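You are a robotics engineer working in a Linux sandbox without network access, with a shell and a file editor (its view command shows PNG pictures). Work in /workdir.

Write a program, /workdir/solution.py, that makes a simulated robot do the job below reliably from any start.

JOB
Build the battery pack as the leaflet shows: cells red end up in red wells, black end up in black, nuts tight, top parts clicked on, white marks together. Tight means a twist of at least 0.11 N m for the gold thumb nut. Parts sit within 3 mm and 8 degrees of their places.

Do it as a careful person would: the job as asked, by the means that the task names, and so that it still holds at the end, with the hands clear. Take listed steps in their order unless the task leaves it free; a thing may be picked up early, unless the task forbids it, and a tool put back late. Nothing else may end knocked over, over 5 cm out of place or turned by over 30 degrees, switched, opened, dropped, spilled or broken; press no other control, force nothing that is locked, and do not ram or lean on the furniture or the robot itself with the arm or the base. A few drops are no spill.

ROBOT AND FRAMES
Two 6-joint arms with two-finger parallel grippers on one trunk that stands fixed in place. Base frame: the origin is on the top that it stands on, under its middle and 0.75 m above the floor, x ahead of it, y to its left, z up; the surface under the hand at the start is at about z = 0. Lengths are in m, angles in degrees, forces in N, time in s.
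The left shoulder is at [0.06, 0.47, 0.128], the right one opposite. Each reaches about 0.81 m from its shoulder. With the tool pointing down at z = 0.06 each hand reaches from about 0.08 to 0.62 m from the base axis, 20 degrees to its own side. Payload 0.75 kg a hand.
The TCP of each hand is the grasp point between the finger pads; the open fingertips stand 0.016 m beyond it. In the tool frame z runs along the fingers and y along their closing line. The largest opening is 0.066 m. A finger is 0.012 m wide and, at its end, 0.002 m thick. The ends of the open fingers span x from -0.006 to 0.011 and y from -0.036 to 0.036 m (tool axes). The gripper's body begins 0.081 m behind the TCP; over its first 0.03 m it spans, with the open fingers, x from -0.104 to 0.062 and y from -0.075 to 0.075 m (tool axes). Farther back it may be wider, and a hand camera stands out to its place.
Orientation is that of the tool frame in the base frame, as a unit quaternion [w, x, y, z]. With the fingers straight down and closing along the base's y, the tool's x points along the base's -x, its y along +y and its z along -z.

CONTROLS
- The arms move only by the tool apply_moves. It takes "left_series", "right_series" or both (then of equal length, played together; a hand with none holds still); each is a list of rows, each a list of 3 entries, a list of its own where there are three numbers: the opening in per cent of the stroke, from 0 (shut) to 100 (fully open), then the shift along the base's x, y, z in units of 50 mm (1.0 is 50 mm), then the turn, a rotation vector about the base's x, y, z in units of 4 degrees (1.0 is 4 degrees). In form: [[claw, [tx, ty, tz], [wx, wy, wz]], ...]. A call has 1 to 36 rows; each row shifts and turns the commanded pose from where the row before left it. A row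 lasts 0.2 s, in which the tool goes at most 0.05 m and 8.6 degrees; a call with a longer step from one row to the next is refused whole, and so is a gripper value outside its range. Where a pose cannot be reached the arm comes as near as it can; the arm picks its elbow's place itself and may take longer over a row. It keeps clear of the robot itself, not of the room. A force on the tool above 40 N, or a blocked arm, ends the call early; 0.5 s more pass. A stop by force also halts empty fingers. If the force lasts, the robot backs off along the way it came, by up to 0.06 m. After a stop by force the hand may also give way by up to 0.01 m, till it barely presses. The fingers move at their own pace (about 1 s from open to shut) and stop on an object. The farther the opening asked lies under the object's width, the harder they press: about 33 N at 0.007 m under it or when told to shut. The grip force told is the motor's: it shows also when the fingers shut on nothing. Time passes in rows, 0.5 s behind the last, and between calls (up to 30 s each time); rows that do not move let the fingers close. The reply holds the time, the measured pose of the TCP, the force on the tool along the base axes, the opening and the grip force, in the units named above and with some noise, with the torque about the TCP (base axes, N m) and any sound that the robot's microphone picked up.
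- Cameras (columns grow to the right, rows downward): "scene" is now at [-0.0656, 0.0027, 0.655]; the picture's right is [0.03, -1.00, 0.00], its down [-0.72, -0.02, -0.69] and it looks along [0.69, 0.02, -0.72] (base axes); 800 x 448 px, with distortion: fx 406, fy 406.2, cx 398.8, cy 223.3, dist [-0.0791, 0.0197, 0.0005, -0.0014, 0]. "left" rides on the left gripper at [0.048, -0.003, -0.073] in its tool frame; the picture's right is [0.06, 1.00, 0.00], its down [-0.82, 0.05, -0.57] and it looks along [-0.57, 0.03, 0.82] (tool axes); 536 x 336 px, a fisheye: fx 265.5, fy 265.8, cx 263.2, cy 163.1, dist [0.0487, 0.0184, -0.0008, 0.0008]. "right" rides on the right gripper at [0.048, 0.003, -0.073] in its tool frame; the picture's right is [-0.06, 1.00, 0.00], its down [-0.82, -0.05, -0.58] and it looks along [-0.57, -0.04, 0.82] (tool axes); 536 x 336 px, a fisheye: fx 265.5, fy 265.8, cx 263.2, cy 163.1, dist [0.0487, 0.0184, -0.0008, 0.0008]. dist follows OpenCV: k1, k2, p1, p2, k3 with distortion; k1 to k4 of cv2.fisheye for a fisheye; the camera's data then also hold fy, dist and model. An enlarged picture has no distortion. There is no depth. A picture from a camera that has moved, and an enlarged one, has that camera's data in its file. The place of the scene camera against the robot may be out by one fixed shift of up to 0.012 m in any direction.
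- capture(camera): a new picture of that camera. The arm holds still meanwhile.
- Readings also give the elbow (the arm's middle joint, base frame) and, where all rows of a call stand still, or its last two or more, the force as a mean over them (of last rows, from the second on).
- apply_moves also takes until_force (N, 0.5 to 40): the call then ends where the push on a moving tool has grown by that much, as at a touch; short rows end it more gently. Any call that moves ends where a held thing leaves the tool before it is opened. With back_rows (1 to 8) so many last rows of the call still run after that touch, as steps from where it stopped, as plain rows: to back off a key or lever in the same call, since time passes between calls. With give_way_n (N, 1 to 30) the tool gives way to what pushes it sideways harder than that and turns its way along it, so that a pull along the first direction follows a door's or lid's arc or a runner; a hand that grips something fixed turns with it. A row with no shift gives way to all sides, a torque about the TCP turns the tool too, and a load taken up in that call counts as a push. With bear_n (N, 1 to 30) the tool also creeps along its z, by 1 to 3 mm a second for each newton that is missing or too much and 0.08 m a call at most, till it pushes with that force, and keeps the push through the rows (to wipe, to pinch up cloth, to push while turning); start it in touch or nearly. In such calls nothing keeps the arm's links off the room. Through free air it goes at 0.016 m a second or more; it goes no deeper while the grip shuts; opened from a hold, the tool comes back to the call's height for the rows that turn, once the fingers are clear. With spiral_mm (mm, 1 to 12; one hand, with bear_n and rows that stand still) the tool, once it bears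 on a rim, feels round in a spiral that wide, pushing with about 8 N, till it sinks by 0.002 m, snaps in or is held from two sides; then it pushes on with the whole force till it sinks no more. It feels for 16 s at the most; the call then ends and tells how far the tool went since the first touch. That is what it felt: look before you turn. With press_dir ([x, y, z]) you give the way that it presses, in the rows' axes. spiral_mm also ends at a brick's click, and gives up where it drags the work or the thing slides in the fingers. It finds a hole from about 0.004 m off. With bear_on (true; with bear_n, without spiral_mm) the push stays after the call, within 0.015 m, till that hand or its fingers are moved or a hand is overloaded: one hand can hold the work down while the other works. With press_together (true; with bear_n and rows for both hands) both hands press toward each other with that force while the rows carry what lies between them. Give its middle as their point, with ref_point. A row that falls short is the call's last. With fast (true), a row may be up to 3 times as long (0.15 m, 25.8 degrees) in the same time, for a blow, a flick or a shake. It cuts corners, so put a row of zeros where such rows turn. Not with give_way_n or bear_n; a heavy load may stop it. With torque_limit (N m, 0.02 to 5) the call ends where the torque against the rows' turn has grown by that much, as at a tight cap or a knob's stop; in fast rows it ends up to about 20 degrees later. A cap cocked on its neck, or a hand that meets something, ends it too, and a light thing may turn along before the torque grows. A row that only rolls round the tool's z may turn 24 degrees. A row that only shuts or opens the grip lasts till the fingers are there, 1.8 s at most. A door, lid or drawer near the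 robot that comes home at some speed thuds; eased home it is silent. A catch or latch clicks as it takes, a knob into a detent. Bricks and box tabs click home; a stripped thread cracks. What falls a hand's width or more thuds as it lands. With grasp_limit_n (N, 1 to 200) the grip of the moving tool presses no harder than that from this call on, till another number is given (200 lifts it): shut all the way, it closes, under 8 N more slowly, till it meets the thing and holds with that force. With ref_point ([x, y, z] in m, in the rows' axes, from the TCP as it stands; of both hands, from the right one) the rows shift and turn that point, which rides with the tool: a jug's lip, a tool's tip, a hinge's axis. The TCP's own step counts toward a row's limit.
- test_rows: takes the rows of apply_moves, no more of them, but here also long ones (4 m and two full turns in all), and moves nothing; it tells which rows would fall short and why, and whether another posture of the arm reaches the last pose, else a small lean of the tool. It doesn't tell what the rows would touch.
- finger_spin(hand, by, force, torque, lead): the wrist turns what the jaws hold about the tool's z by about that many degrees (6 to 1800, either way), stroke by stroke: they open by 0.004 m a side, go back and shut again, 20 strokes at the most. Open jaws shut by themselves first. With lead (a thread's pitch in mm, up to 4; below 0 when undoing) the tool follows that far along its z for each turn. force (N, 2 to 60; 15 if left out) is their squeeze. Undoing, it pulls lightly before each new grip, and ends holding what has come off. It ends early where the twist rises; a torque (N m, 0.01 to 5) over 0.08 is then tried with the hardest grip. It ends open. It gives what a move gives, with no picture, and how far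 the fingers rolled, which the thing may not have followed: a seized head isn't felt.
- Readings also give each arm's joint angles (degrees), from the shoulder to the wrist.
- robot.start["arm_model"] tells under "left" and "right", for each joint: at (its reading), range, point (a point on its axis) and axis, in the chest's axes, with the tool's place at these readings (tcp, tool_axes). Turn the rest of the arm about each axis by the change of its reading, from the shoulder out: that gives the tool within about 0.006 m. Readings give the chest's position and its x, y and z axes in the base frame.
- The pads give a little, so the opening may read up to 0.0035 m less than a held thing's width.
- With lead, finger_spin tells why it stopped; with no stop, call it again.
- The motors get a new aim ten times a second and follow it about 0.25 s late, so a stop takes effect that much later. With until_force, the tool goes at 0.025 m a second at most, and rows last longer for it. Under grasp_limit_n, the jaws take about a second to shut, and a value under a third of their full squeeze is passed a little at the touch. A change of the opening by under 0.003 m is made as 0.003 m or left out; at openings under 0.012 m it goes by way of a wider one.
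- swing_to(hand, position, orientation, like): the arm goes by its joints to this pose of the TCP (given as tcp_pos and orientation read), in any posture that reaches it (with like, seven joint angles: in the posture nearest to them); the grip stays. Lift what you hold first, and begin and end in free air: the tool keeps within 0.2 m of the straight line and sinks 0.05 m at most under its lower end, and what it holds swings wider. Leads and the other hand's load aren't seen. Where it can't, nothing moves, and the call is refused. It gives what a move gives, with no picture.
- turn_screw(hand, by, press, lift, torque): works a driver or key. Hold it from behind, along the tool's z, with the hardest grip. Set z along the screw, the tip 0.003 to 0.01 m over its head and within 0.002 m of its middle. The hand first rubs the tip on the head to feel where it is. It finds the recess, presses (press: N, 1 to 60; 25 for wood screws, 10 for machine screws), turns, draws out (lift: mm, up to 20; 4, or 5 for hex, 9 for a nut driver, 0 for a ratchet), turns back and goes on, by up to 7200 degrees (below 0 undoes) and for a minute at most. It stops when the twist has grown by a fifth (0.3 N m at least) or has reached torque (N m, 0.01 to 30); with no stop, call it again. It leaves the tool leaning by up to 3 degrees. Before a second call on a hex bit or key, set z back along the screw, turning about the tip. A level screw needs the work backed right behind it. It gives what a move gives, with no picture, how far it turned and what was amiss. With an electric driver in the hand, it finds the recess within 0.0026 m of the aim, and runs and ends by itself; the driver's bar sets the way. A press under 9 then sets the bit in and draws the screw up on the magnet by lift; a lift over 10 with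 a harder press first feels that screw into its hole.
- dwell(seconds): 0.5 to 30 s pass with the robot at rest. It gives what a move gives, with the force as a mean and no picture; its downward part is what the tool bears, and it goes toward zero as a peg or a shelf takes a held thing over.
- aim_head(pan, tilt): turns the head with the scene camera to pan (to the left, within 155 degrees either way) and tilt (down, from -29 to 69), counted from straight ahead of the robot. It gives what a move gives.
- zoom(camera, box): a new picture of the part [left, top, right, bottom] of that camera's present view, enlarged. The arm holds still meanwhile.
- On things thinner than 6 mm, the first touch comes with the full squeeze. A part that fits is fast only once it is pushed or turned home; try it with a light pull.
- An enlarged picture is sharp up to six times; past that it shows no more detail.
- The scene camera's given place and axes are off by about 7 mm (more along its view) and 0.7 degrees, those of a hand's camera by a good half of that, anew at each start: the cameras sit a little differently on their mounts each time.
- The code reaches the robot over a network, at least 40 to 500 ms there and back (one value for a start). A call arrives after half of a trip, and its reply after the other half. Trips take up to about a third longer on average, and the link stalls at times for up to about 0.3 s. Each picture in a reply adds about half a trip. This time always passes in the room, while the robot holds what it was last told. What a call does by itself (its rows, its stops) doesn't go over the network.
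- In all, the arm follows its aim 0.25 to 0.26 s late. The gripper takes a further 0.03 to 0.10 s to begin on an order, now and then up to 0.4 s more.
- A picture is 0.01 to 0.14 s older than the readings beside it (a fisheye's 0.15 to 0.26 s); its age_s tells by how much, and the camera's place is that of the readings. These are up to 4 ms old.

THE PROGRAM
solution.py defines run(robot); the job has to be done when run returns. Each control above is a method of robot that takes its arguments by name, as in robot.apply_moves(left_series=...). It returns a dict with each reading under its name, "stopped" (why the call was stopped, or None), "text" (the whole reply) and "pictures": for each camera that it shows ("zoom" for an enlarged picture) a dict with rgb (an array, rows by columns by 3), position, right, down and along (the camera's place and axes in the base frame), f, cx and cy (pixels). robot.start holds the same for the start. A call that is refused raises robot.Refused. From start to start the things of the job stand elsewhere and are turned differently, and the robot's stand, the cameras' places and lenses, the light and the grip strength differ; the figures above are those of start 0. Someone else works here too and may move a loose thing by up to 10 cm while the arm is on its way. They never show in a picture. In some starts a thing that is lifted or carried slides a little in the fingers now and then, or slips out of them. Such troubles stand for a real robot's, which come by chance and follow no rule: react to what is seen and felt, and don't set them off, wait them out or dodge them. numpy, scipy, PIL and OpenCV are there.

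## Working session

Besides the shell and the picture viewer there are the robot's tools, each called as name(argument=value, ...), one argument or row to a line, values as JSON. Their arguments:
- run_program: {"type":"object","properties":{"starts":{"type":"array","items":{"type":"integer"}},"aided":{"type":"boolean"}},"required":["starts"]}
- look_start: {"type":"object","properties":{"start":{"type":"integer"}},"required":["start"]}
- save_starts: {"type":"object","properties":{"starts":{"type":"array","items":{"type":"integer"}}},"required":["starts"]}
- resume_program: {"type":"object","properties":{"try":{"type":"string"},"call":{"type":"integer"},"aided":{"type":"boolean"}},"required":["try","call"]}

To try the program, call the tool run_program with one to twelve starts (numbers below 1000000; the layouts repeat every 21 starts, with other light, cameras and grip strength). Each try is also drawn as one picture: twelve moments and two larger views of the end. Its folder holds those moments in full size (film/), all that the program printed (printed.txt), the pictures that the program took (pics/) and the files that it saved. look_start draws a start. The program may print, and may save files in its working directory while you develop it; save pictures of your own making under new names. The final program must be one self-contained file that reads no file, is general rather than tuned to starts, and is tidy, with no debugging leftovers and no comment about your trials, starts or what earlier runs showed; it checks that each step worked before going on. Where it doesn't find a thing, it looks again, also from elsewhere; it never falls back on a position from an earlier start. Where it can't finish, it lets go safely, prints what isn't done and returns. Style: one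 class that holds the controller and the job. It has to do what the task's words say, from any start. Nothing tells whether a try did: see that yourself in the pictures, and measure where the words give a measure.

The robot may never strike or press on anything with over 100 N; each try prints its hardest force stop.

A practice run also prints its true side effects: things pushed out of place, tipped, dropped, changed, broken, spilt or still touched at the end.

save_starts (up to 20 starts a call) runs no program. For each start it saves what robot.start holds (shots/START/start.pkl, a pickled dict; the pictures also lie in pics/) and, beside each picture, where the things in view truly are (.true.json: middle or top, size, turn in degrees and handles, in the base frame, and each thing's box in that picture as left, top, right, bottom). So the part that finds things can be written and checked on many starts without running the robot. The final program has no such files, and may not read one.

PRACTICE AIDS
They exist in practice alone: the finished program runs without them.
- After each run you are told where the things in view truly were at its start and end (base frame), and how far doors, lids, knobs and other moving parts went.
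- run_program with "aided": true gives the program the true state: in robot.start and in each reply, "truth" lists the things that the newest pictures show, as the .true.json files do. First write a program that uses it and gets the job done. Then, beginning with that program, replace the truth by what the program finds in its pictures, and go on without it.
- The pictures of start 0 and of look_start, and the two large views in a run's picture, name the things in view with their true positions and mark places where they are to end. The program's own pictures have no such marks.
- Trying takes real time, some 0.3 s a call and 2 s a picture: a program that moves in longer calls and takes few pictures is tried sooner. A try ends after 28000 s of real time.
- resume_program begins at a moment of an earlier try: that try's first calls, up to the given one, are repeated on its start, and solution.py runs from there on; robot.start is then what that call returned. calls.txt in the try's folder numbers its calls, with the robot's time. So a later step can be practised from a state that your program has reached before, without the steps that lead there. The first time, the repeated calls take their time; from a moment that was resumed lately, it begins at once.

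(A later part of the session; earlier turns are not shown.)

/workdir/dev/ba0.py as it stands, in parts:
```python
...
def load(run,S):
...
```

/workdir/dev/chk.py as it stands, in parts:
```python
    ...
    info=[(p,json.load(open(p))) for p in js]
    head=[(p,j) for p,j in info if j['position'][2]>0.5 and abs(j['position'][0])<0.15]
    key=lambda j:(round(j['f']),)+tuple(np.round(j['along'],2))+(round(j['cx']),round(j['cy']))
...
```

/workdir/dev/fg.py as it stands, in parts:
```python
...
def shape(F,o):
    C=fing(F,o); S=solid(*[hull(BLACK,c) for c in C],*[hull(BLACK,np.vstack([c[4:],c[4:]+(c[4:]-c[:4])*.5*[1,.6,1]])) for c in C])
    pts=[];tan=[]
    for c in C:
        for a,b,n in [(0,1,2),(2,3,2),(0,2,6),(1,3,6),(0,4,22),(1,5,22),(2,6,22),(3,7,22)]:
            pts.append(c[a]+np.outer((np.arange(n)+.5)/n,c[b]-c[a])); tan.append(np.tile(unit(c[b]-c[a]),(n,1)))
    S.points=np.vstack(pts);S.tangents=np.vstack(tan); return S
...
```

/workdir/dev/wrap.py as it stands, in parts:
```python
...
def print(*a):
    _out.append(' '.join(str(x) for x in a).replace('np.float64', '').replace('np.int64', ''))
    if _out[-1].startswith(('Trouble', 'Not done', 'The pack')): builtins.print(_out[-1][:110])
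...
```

View /workdir/v/a.png

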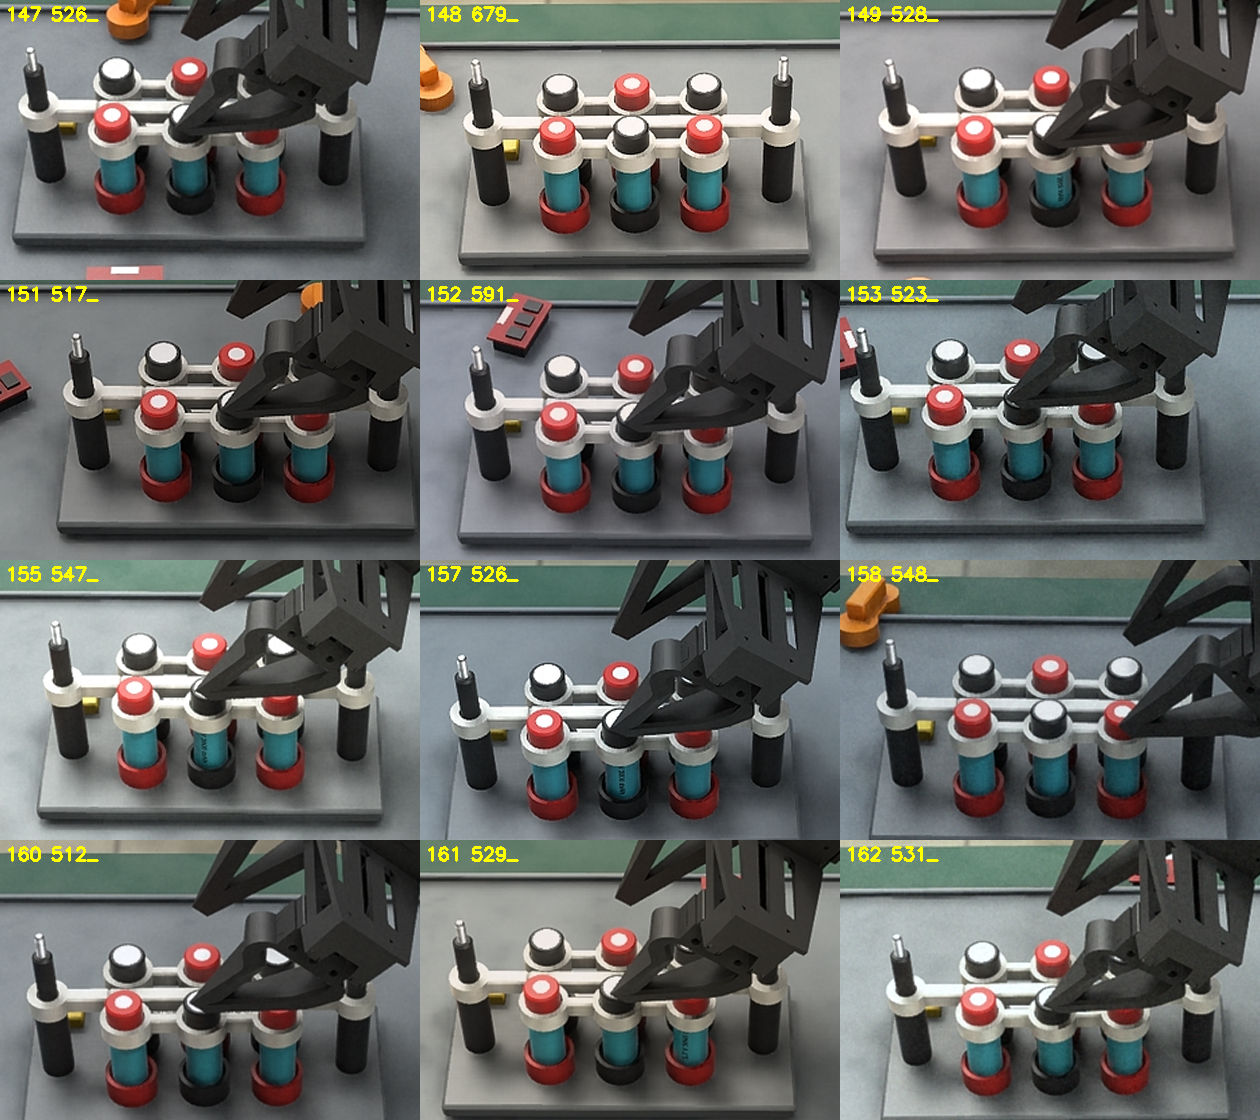

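View /workdir/v/b.png

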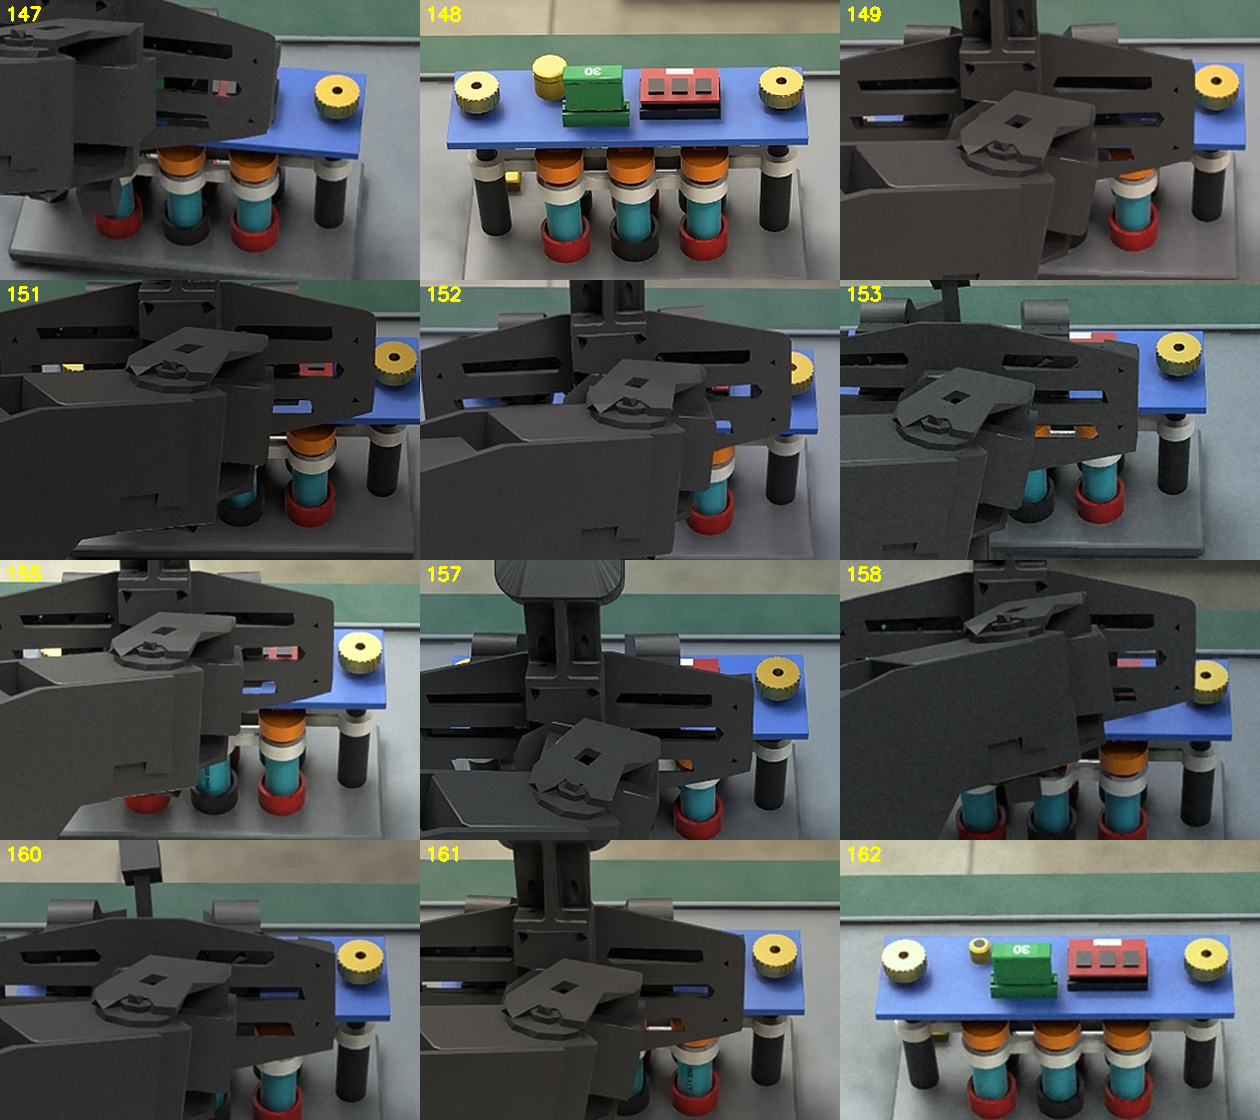

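```bash
cd /workdir && python3 - <<'P'
import glob,json,os,cv2,numpy as np
# last head-camera close-up of every try + final film frame
L=[]
for d in sorted(glob.glob('runs/037_start*')):
    f=sorted(glob.glob(d+'/film/*.png'))[-1]
    im=cv2.imread(f);h,w=im.shape[:2]
    hs=cv2.cvtColor(im,cv2.COLOR_BGR2HSV)
    m=((hs[...,0]>105)&(hs[...,0]<122)&(hs[...,1]>110)&(hs[...,2]>90)).astype(np.uint8)
    m[:int(.2*h)]=0;m[:,:int(.38*w)]=0;m[:,int(.62*w):]=0
    y,x=np.median(np.argwhere(m),0).astype(int)
    c=cv2.resize(im[y-int(.07*h):y+int(.12*h),x-int(.08*w):x+int(.08*w)],(420,280),interpolation=cv2.INTER_LANCZOS4)
    cv2.putText(c,d[-3:],(5,20),0,0.6,(0,255,255),2);L.append(c)
print(im.shape)
cv2.imwrite('v/a.png',np.vstack([np.hstack(L[i:i+3]) for i in range(0,12,3)]))
P
cat dev/pic.py; awk '$2>2600' runs/037_start148/calls.txt | awk '{printf "%s:%s:%s ", $1,$2,substr($4,1,2)}'
```

```text
(400, 640, 3)
# pic.py run start call... : raw pictures of those calls
import sys,glob,pickle,cv2,numpy as np
sys.path.append('/workdir'); from mont import mont
run,st=map(int,sys.argv[1:3]); d=f'/workdir/runs/{run:03d}_start{st}'; L=pickle.load(open(d+'/log.pkl','rb'))
files=sorted((f for f in glob.glob(d+'/pics/*.png') if not f.split('/')[-1].startswith('000_')),key=lambda f:int(f.split('/')[-1].split('_')[0]))
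k=len(files)-sum(len(e['pictures']) for e in L); F={}
for n,e in enumerate(L,1):
    for c in e['pictures']: F[n]=files[k]; k+=1
ims=[cv2.imread(F[int(n)]) for n in sys.argv[3:]]
ims=[cv2.copyMakeBorder(i,0,max(0,450-i.shape[0]),0,max(0,640-i.shape[1]),0)[:450,:640] if i.shape[1]<=640 else cv2.copyMakeBorder(j:=cv2.resize(i,None,fx=640/i.shape[1],fy=640/i.shape[1],interpolation=cv2.INTER_AREA),0,max(0,450-j.shape[0]),0,0,0)[:450] for i in ims]
mont(ims,'/workdir/v/a.png',2)
1560:2601.2:ap 1561:2602.8:ap 1562:2604.8:ap 1563:2606.6:ap 1564:2608.6:ap 1565:2610.6:ap 1566:2612.7:ap 1567:2614.0:dw 1568:2614.2:zo 1569:2614.6:zo 1570:2615.7:zo 1571:2616.1:zo 1572:2616.5:zo 1573:2626.9:ap 1574:2628.2:ap 1575:2629.5:dw 1576:2629.8:zo 1577:2630.2:zo 1578:2631.7:ap 1579:2632.8:ap 1580:2634.0:ap 1581:2635.3:dw 1582:2635.5:zo 1583:2635.9:zo 1584:2637.4:ap 1585:2638.6:ap 1586:2639.8:ap 1587:2641.3:ap 1588:2642.9:ap 1589:2645.1:ap 1590:2652.6:ap 1591:2653.9:dw 1592:2654.2:zo 1593:2654.6:zo 1594:2657.7:ap 1595:2658.9:ap 1596:2660.1:ap 1597:2661.2:ap 1598:2662.5:dw 1599:2662.8:zo 1600:2663.2:zo 1601:2665.1:ap 1602:2666.7:ap 1603:2667.9:ap 1604:2669.0:ap 1605:2670.2:ap 1606:2671.4:ap 1607:2672.6:dw 1608:2672.9:zo 1609:2673.3:zo 1610:2676.1:ap 1611:2678.1:ap 1612:2679.8:ap 1613:2681.6:ap 1614:2683.2:ap 1615:2685.2:ap 1616:2687.2:ap 1617:2689.6:ap 1618:2690.9:ap 1619:2693.1:ap 1620:2699.2:ap 1621:2699.5:zo 1622:2699.9:zo 1623:2700.3:zo 1624:2706.0:ap 1625:2707.3:dw 1626:2707.6:zo 1627:2708.0:zo 1628:2710.2:ap 1629:2711.4:ap 1630:2712.6:dw 1631:2712.9:zo 1632:2713.3:zo 1633:2715.3:ap 1634:2717.0:ap 1635:2719.0:ap 1636:2721.0:ap 1637:2723.0:ap 1638:2724.8:ap 1639:2726.7:ap 1640:2728.6:ap 1641:2730.6:ap 1642:2732.4:ap 1643:2733.7:dw 1644:2733.9:zo 1645:2734.3:zo 1646:2737.1:ap 1647:2742.4:ap 
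```

View /workdir/v/a.png

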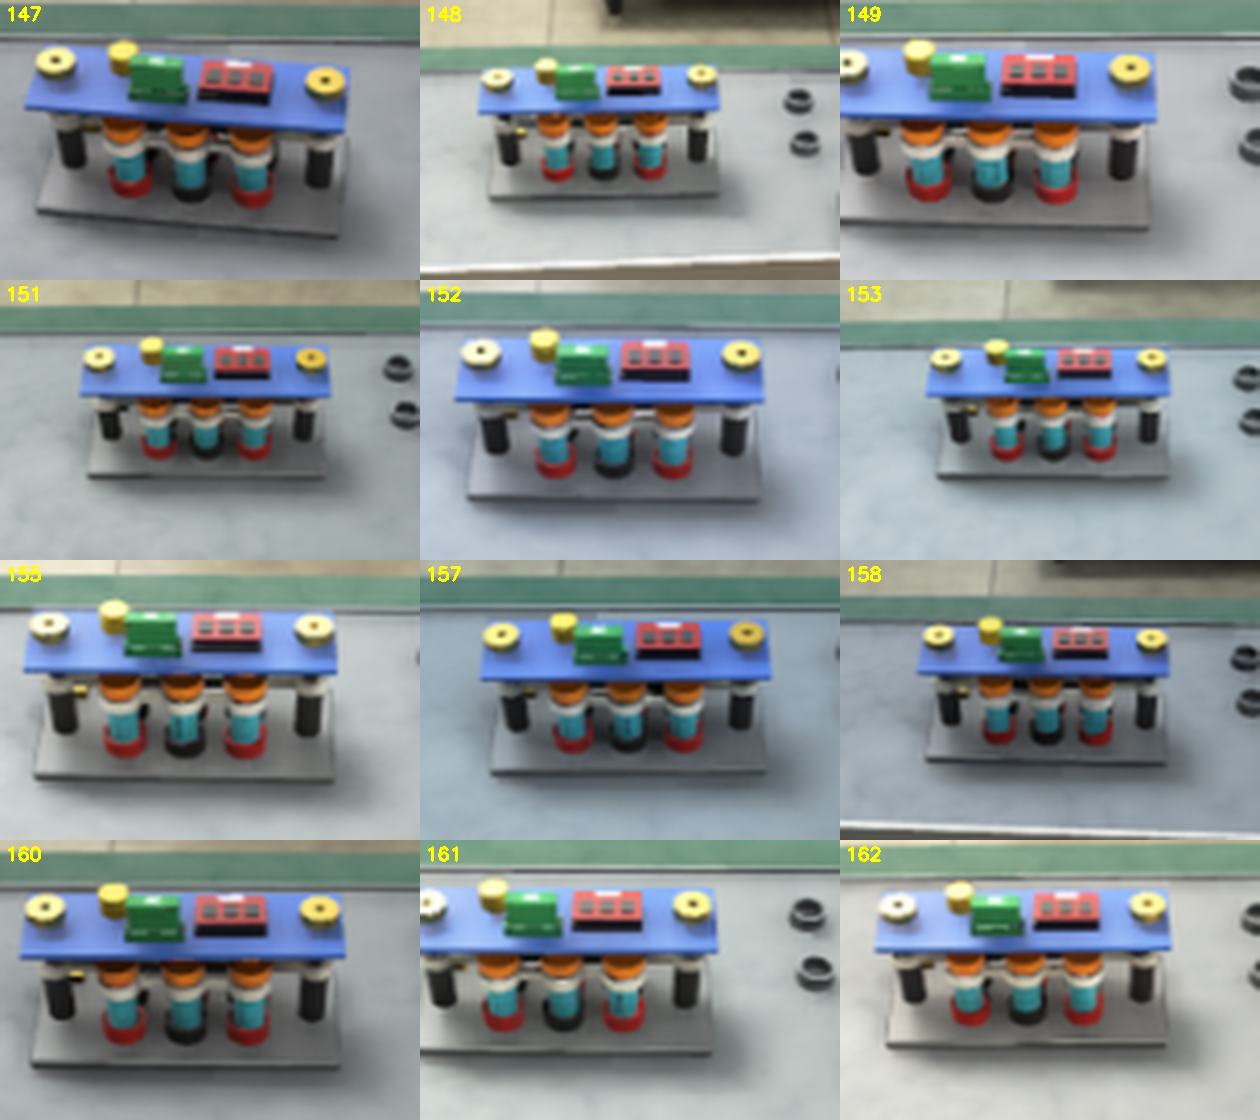

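```bash
cd /workdir && cat > dev/mz.py <<'P'
# mz.py rundir from to [cam] : small montage of the close-ups between two calls
import sys,glob,json,os,cv2,numpy as np
d,a,b=sys.argv[1],int(sys.argv[2]),int(sys.argv[3]);cam=sys.argv[4] if len(sys.argv)>4 else 'both';out=sys.argv[5] if len(sys.argv)>5 else 'a'
t={int(l.split()[0]):l.split()[1] for l in open(f'runs/{d}/calls.txt')}
L=[]
for p in sorted(glob.glob(f'runs/{d}/pics/*_zoom.json'),key=lambda p:int(os.path.basename(p).split('_')[0])):
    n=int(os.path.basename(p).split('_')[0]);j=json.load(open(p));head=j['position'][2]>0.5 and abs(j['position'][0])<0.15
    if a<=n<=b and (cam=='both' or (cam=='head')==head):
        im=cv2.imread(p[:-4]+'png');s=min(256/im.shape[1],220/im.shape[0]);im=cv2.resize(im,None,fx=s,fy=s,interpolation=cv2.INTER_AREA)
        c=np.zeros((222,258,3),np.uint8);c[:im.shape[0],:im.shape[1]]=im;cv2.putText(c,f'{n} {t.get(n)}',(3,14),0,0.5,(0,255,255),1);L.append(c)
L=L[:30]
while len(L)%5:L.append(0*L[0])
cv2.imwrite(f'v/{out}.png',np.vstack([np.hstack(L[i:i+5]) for i in range(0,len(L),5)]))
P
awk '$2>480 && $2<760' runs/037_start148/calls.txt | awk '{printf "%s:%d:%s ", $1,$2,substr($4,1,1)}'; python3 dev/mz.py 037_start148 1545 1647 both b
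```

```text
298:481:a 299:482:a 300:484:a 301:486:a 302:488:a 303:494:a 304:504:a 305:506:d 306:506:z 307:506:z 308:509:a 309:510:a 310:511:a 311:513:a 312:514:d 313:514:z 314:514:z 315:516:a 316:517:a 317:519:a 318:520:d 319:520:z 320:521:z 321:523:a 322:525:a 323:527:a 324:529:a 325:530:a 326:532:a 327:534:d 328:534:z 329:534:z 330:535:z 331:536:z 332:536:z 333:547:a 334:549:a 335:554:a 336:555:d 337:555:z 338:555:z 339:557:a 340:559:a 341:560:a 342:561:d 343:561:z 344:562:z 345:563:a 346:564:a 347:565:a 348:567:a 349:568:a 350:569:a 351:571:a 352:572:a 353:573:a 354:575:a 355:577:a 356:586:a 357:587:a 358:588:d 359:588:z 360:589:z 361:595:a 362:597:d 363:597:z 364:597:z 365:600:a 366:601:a 367:602:d 368:603:z 369:603:z 370:605:a 371:606:a 372:608:a 373:610:a 374:612:a 375:619:a 376:619:z 377:619:z 378:620:z 379:629:a 380:631:d 381:631:z 382:631:z 383:633:a 384:634:a 385:636:a 386:639:a 387:641:a 388:642:d 389:642:z 390:642:z 391:647:a 392:647:z 393:648:z 394:648:z 395:649:z 396:653:a 397:655:d 398:655:z 399:655:z 400:657:a 401:658:d 402:659:z 403:659:z 404:661:a 405:662:a 406:663:a 407:664:a 408:665:a 409:667:a 410:668:a 411:671:a 412:686:a 413:688:d 414:688:z 415:688:z 416:692:a 417:693:a 418:694:a 419:695:a 420:697:d 421:697:z 422:697:z 423:699:a 424:700:a 425:701:a 426:703:a 427:704:d 428:704:z 429:705:z 430:708:a 431:710:a 432:711:a 433:713:a 434:715:a 435:718:a 436:719:d 437:719:z 438:720:z 439:721:z 440:721:z 441:721:z 442:729:a 443:734:a 444:735:d 445:735:z 446:736:z 447:737:a 448:739:a 449:740:a 450:741:d 451:741:z 452:742:z 453:744:a 454:745:a 455:746:a 456:747:a 457:749:a 458:750:a 459:752:a 460:754:a 
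```

View /workdir/v/b.png

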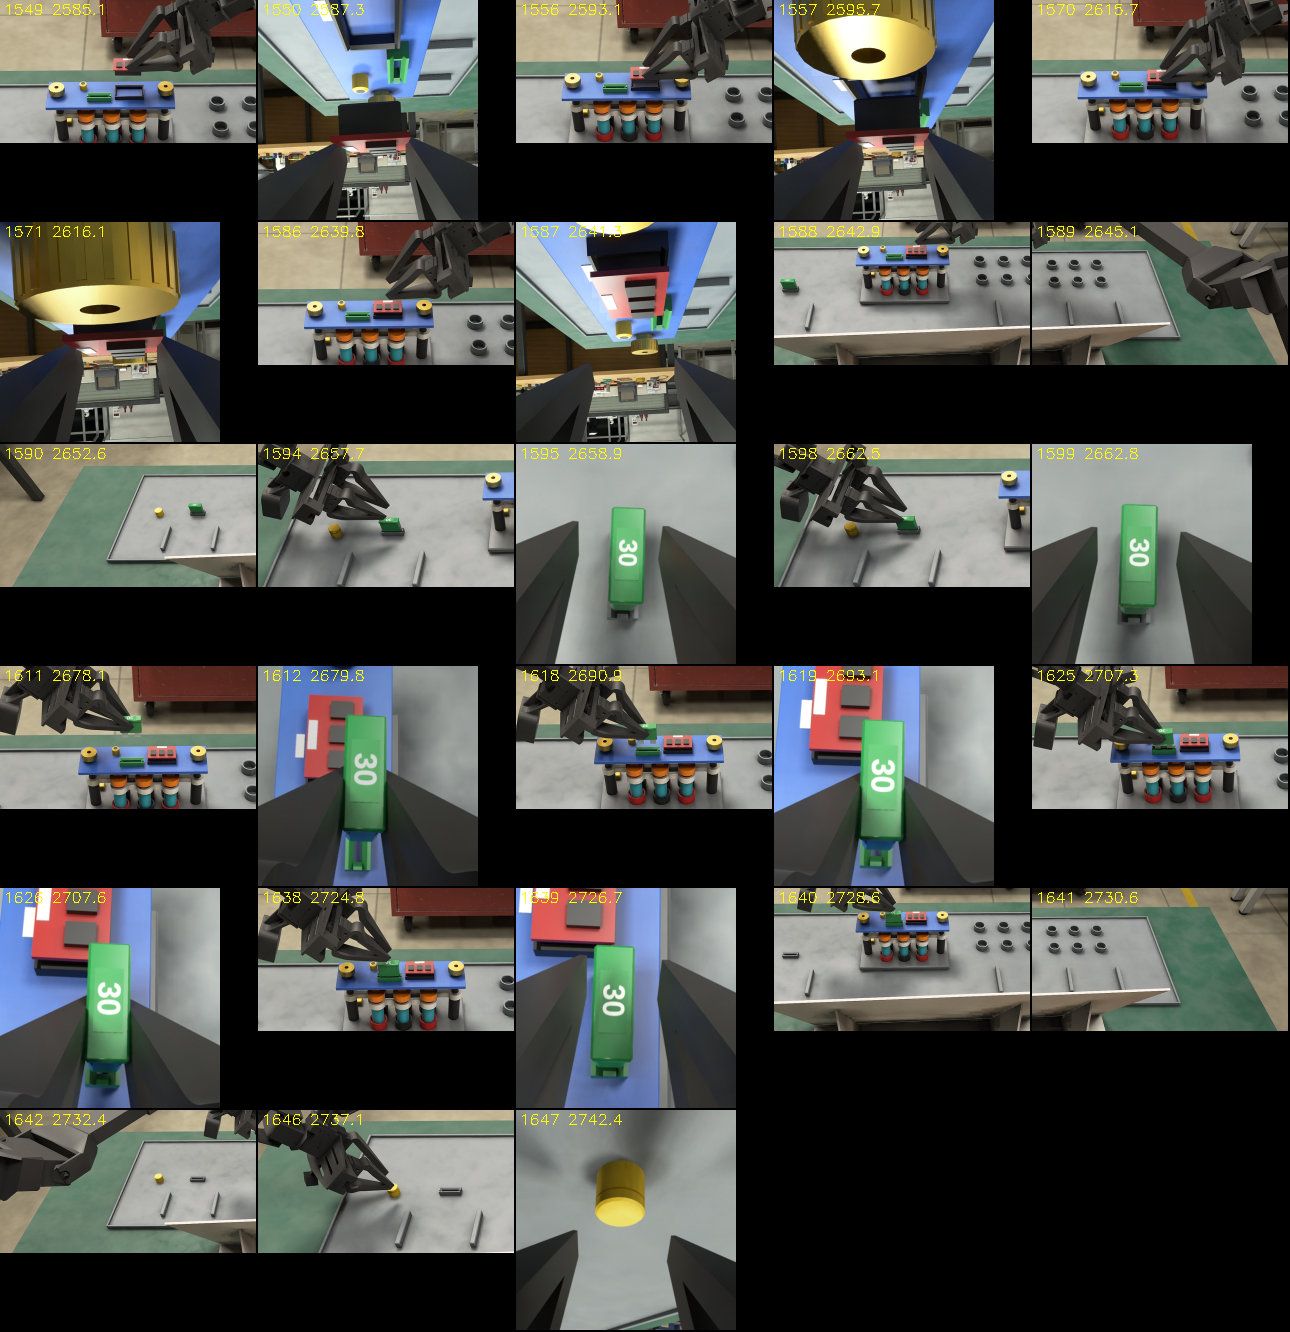

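```bash
cd /workdir && python3 - <<'P'
s=open('dev/mz.py').read()
s=s.replace("L=[]\nfor p in sorted(","Z=[int(l.split()[0]) for l in open(f'runs/{d}/calls.txt') if l.split()[3]=='zoom']\nL=[]\nfor n,p in zip(Z,sorted(").replace("key=lambda p:int(os.path.basename(p).split('_')[0])):","key=lambda p:int(os.path.basename(p).split('_')[0]))):").replace("n=int(os.path.basename(p).split('_')[0]);j=","j=")
open('dev/mz.py','w').write(s)
P
python3 dev/mz.py 037_start148 1590 1647 both b; python3 dev/mz.py 037_start148 336 425 both a
```

```text
(no output)
```

View /workdir/v/b.png

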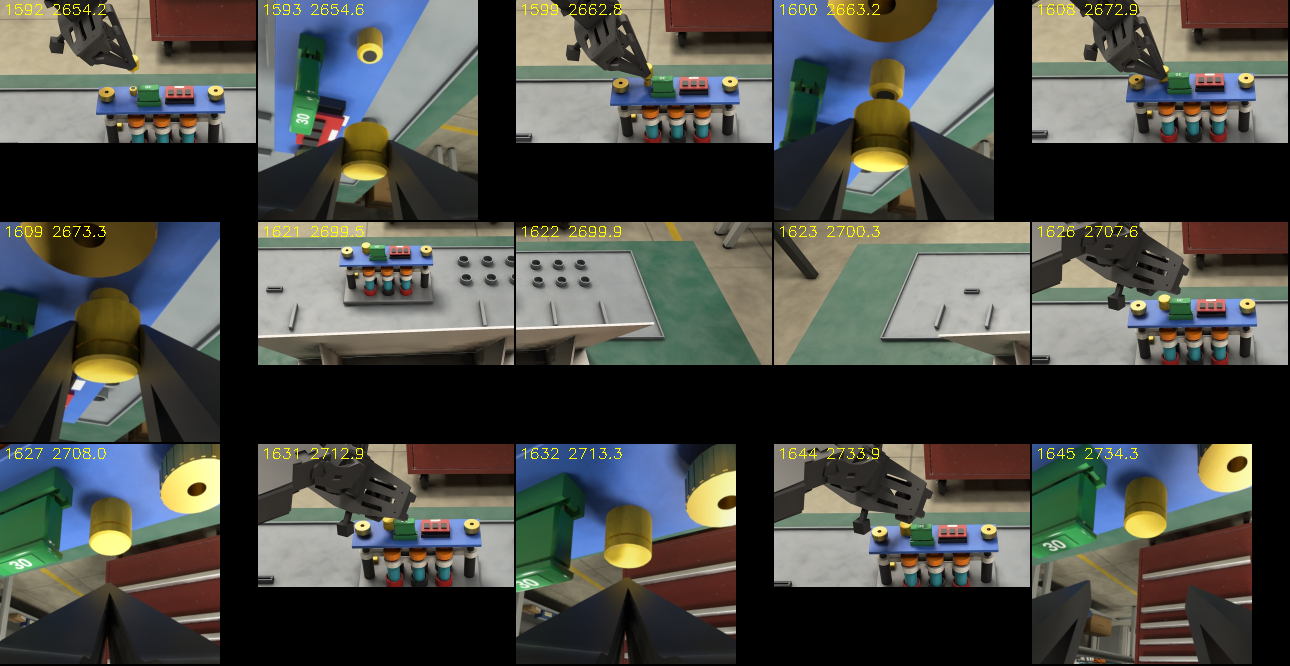

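View /workdir/v/a.png

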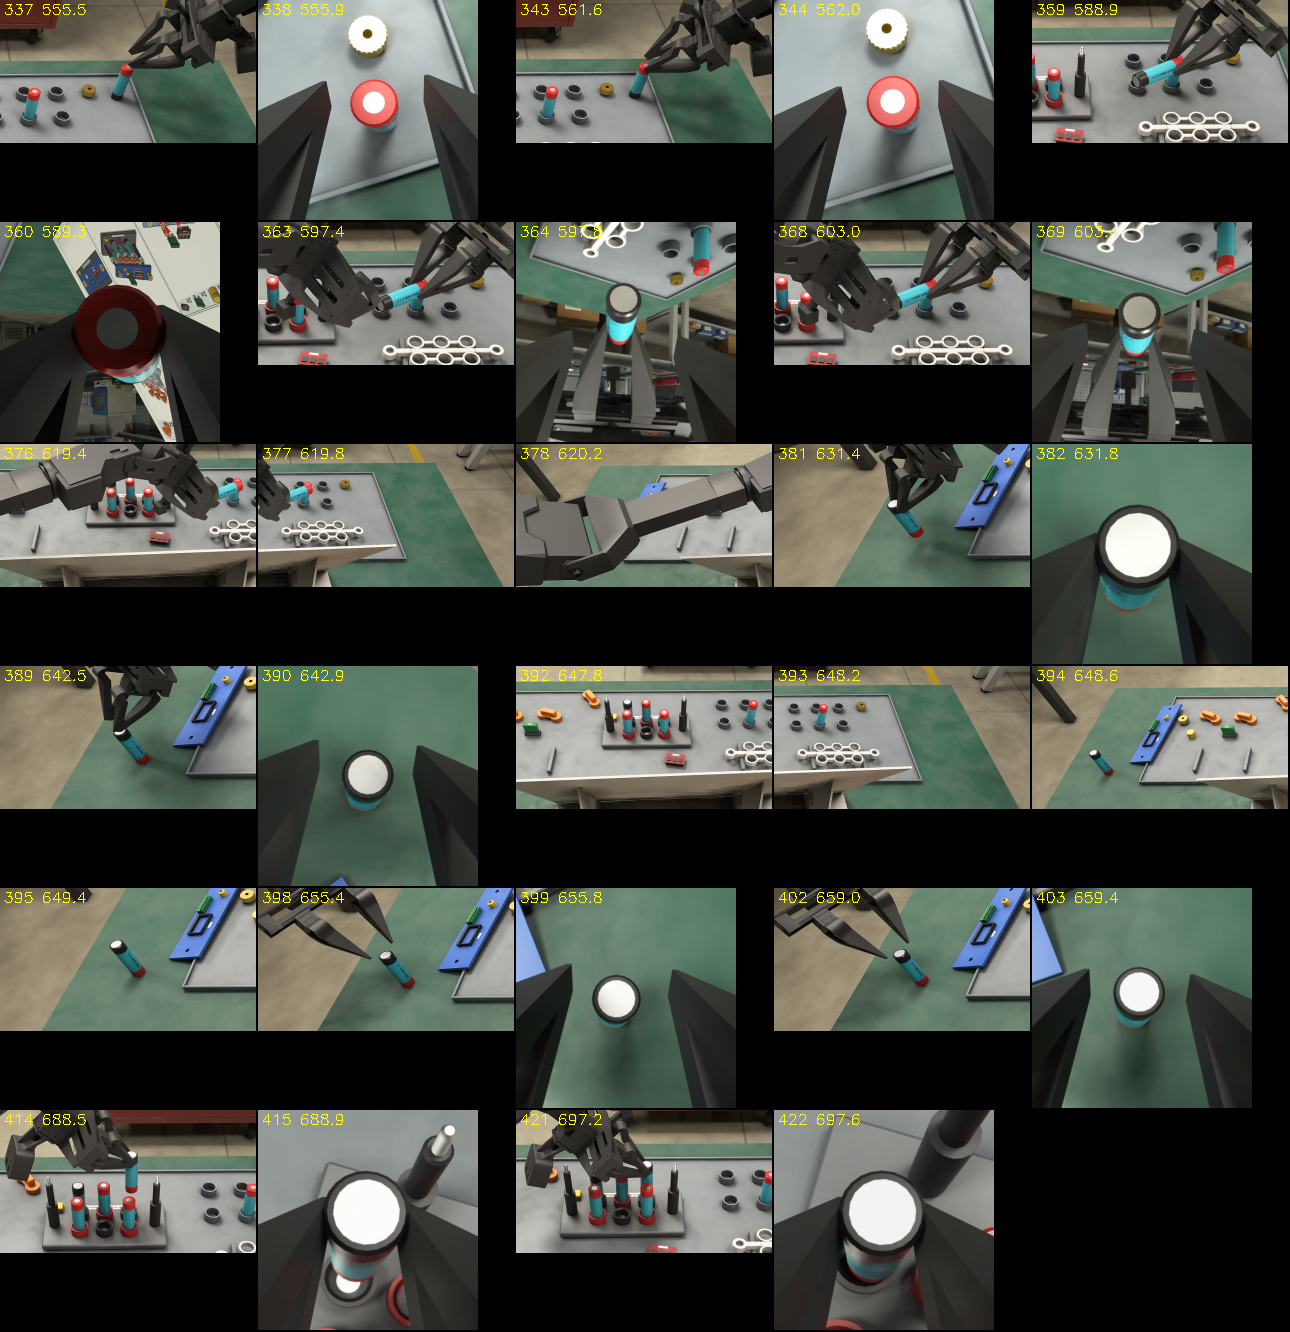

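```bash
cd /workdir && python3 - <<'P'
for s in (152,158,162,153):
    L=[l.split() for l in open(f'runs/037_start{s}/calls.txt')]
    n=[l[3] for l in L]
    out=[i+1 for i in range(1,len(n)-3) if n[i:i+3]==['zoom']*3 and n[i-1]=='apply_moves']+[i+3 for i in range(1,len(n)-5) if n[i:i+5]==['zoom']*5 and n[i-1]=='dwell']
    print(s,sorted(out),len(n))
P
```

```text
152 [68, 115, 163, 210, 284, 357, 428, 541, 591, 608, 617, 662, 707, 750, 792, 990, 1032, 1256, 1284, 1332, 1397] 1446
158 [68, 121, 172, 215, 291, 363, 438, 498, 548, 597, 622, 645, 692, 738, 779, 1053, 1105, 1406, 1439, 1515, 1577] 1622
162 [67, 120, 162, 213, 277, 350, 418, 482, 527, 570, 612, 655, 696, 900, 947, 1178, 1206, 1239, 1299, 1349, 1355] 1408
153 [68, 120, 157, 208, 285, 353, 414, 476, 521, 561, 604, 650, 691, 900, 942, 1186, 1203, 1219, 1279, 1325] 1370
```

```bash
cd /workdir && python3 dev/mz.py 037_start158 600 668 both a; python3 dev/mz.py 037_start152 594 640 both b; python3 dev/mz.py 037_start162 1182 1262 both c; python3 dev/mz.py 037_start153 1189 1245 both d
```

```text
(no output)
```

View /workdir/v/a.png

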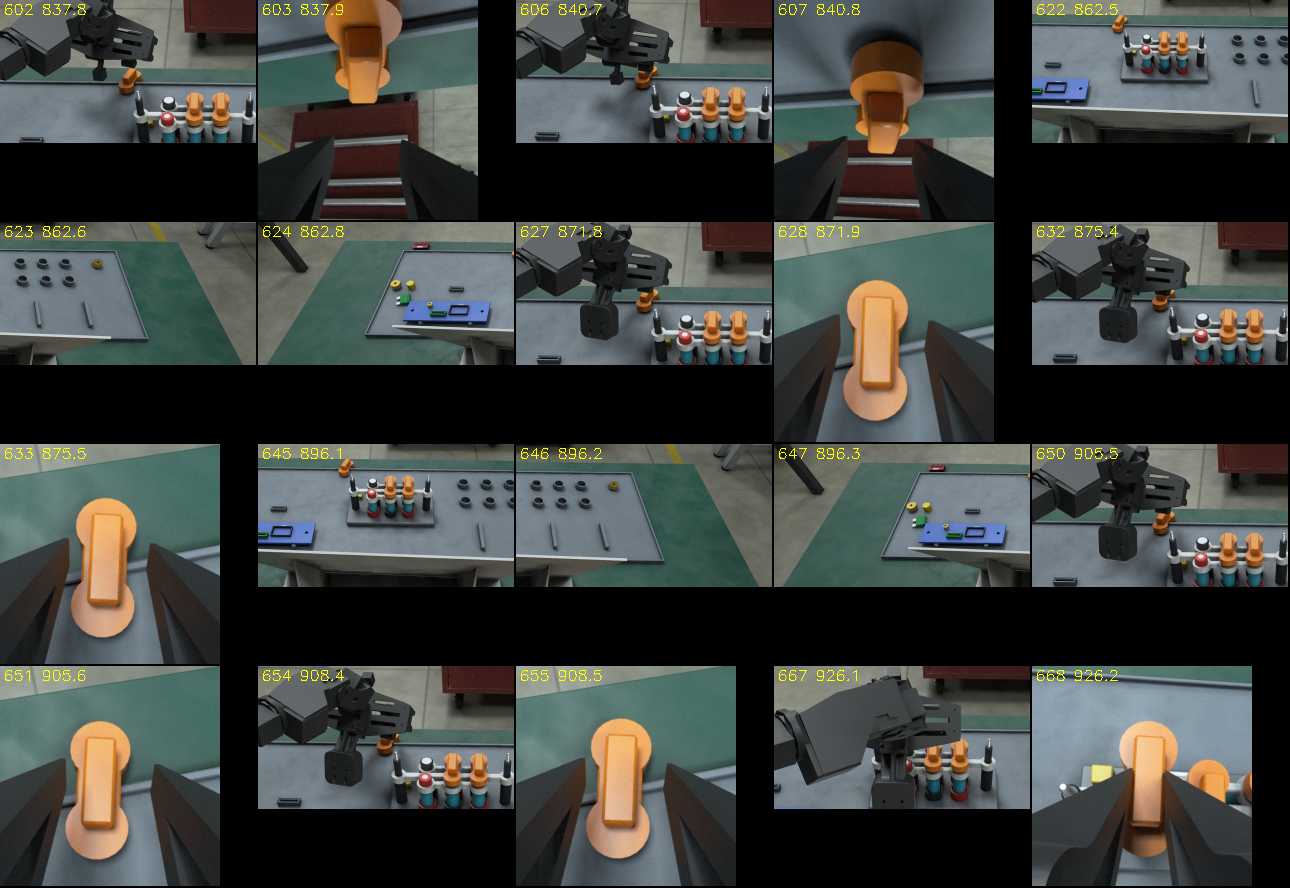

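View /workdir/v/b.png

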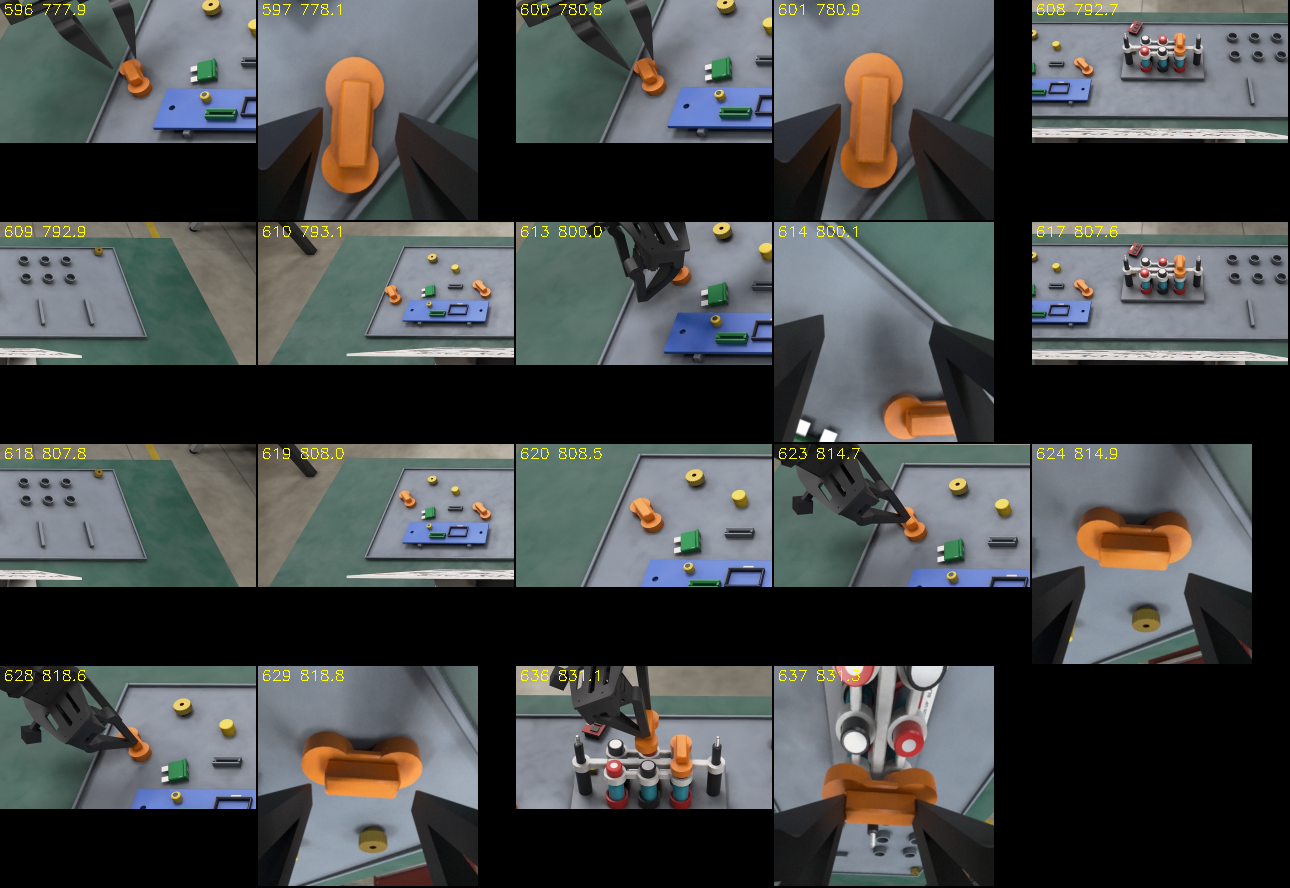

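View /workdir/v/c.png

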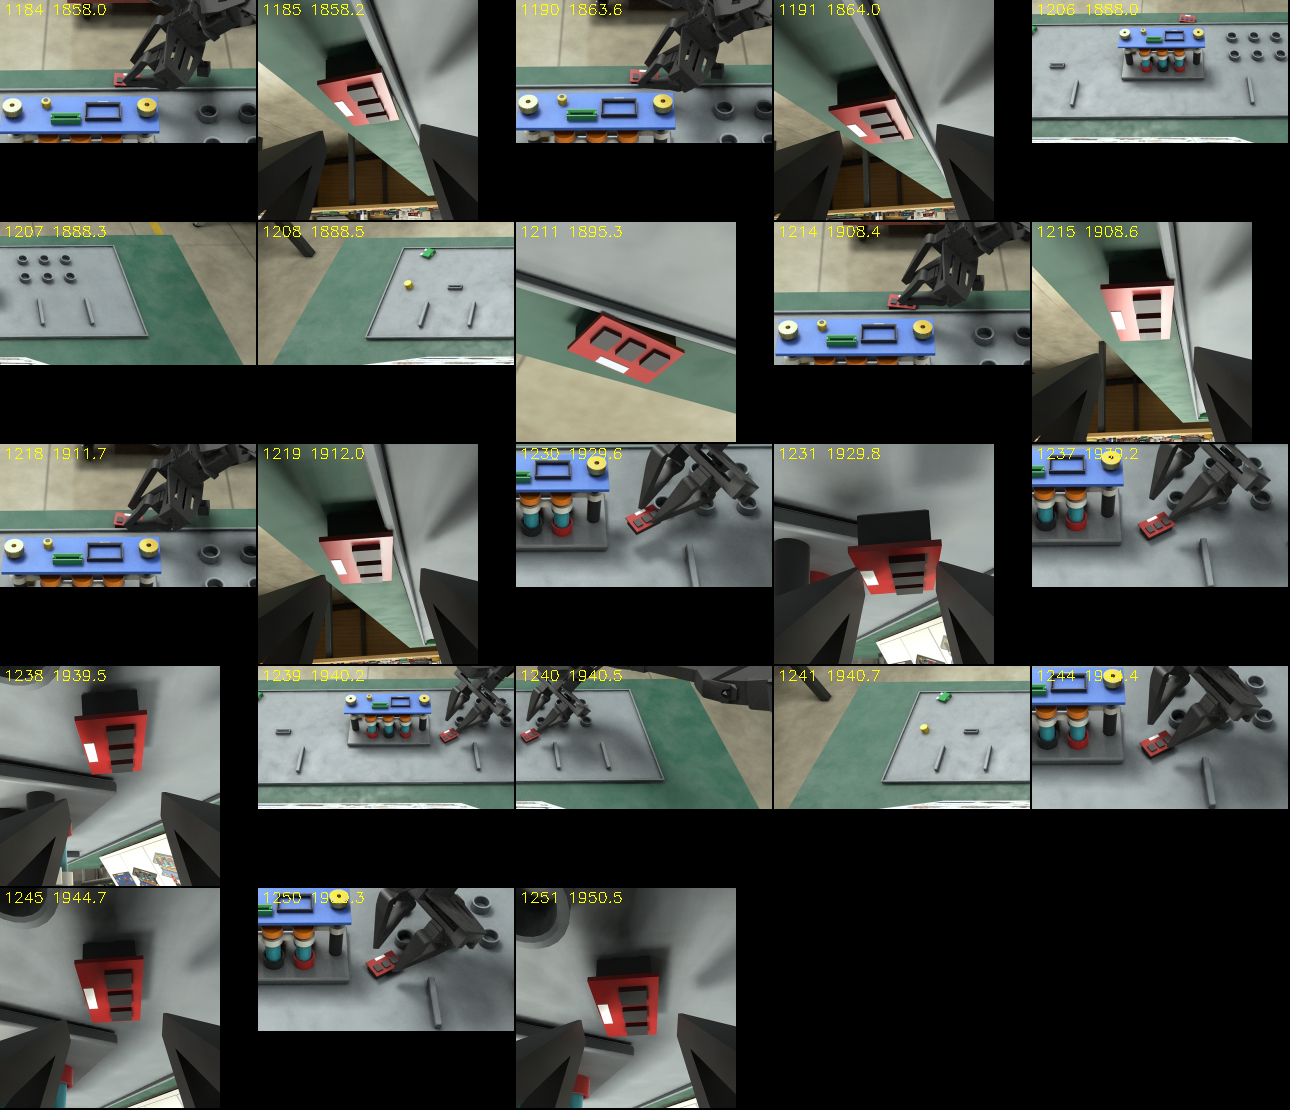

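View /workdir/v/d.png

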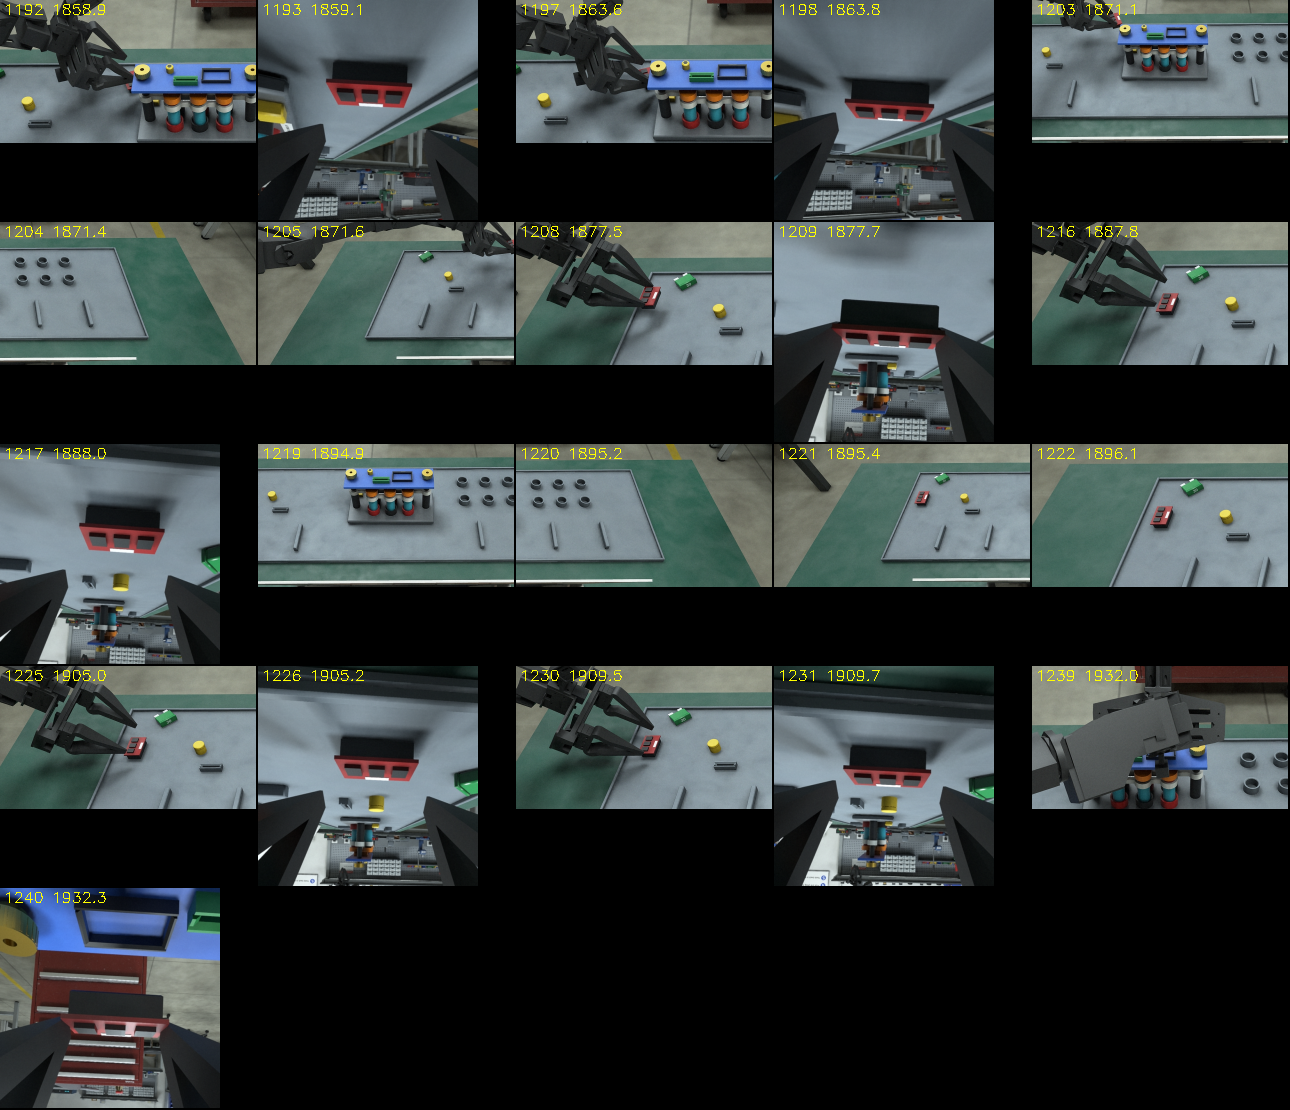

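```bash
cd /workdir && md5sum solution.py runs/037_start162/solution.py && python3 -c "import ast;t=ast.parse(open('solution.py').read());print([n.name for n in t.body if isinstance(n,ast.ClassDef)])" && grep -nE "open\(|pickle|truth|self\.note|TODO|imwrite" solution.py
```

```text
ef829d50cf02a5efbf24c5dca5027324  solution.py
ef829d50cf02a5efbf24c5dca5027324  runs/037_start162/solution.py
['PackBuilder']
```

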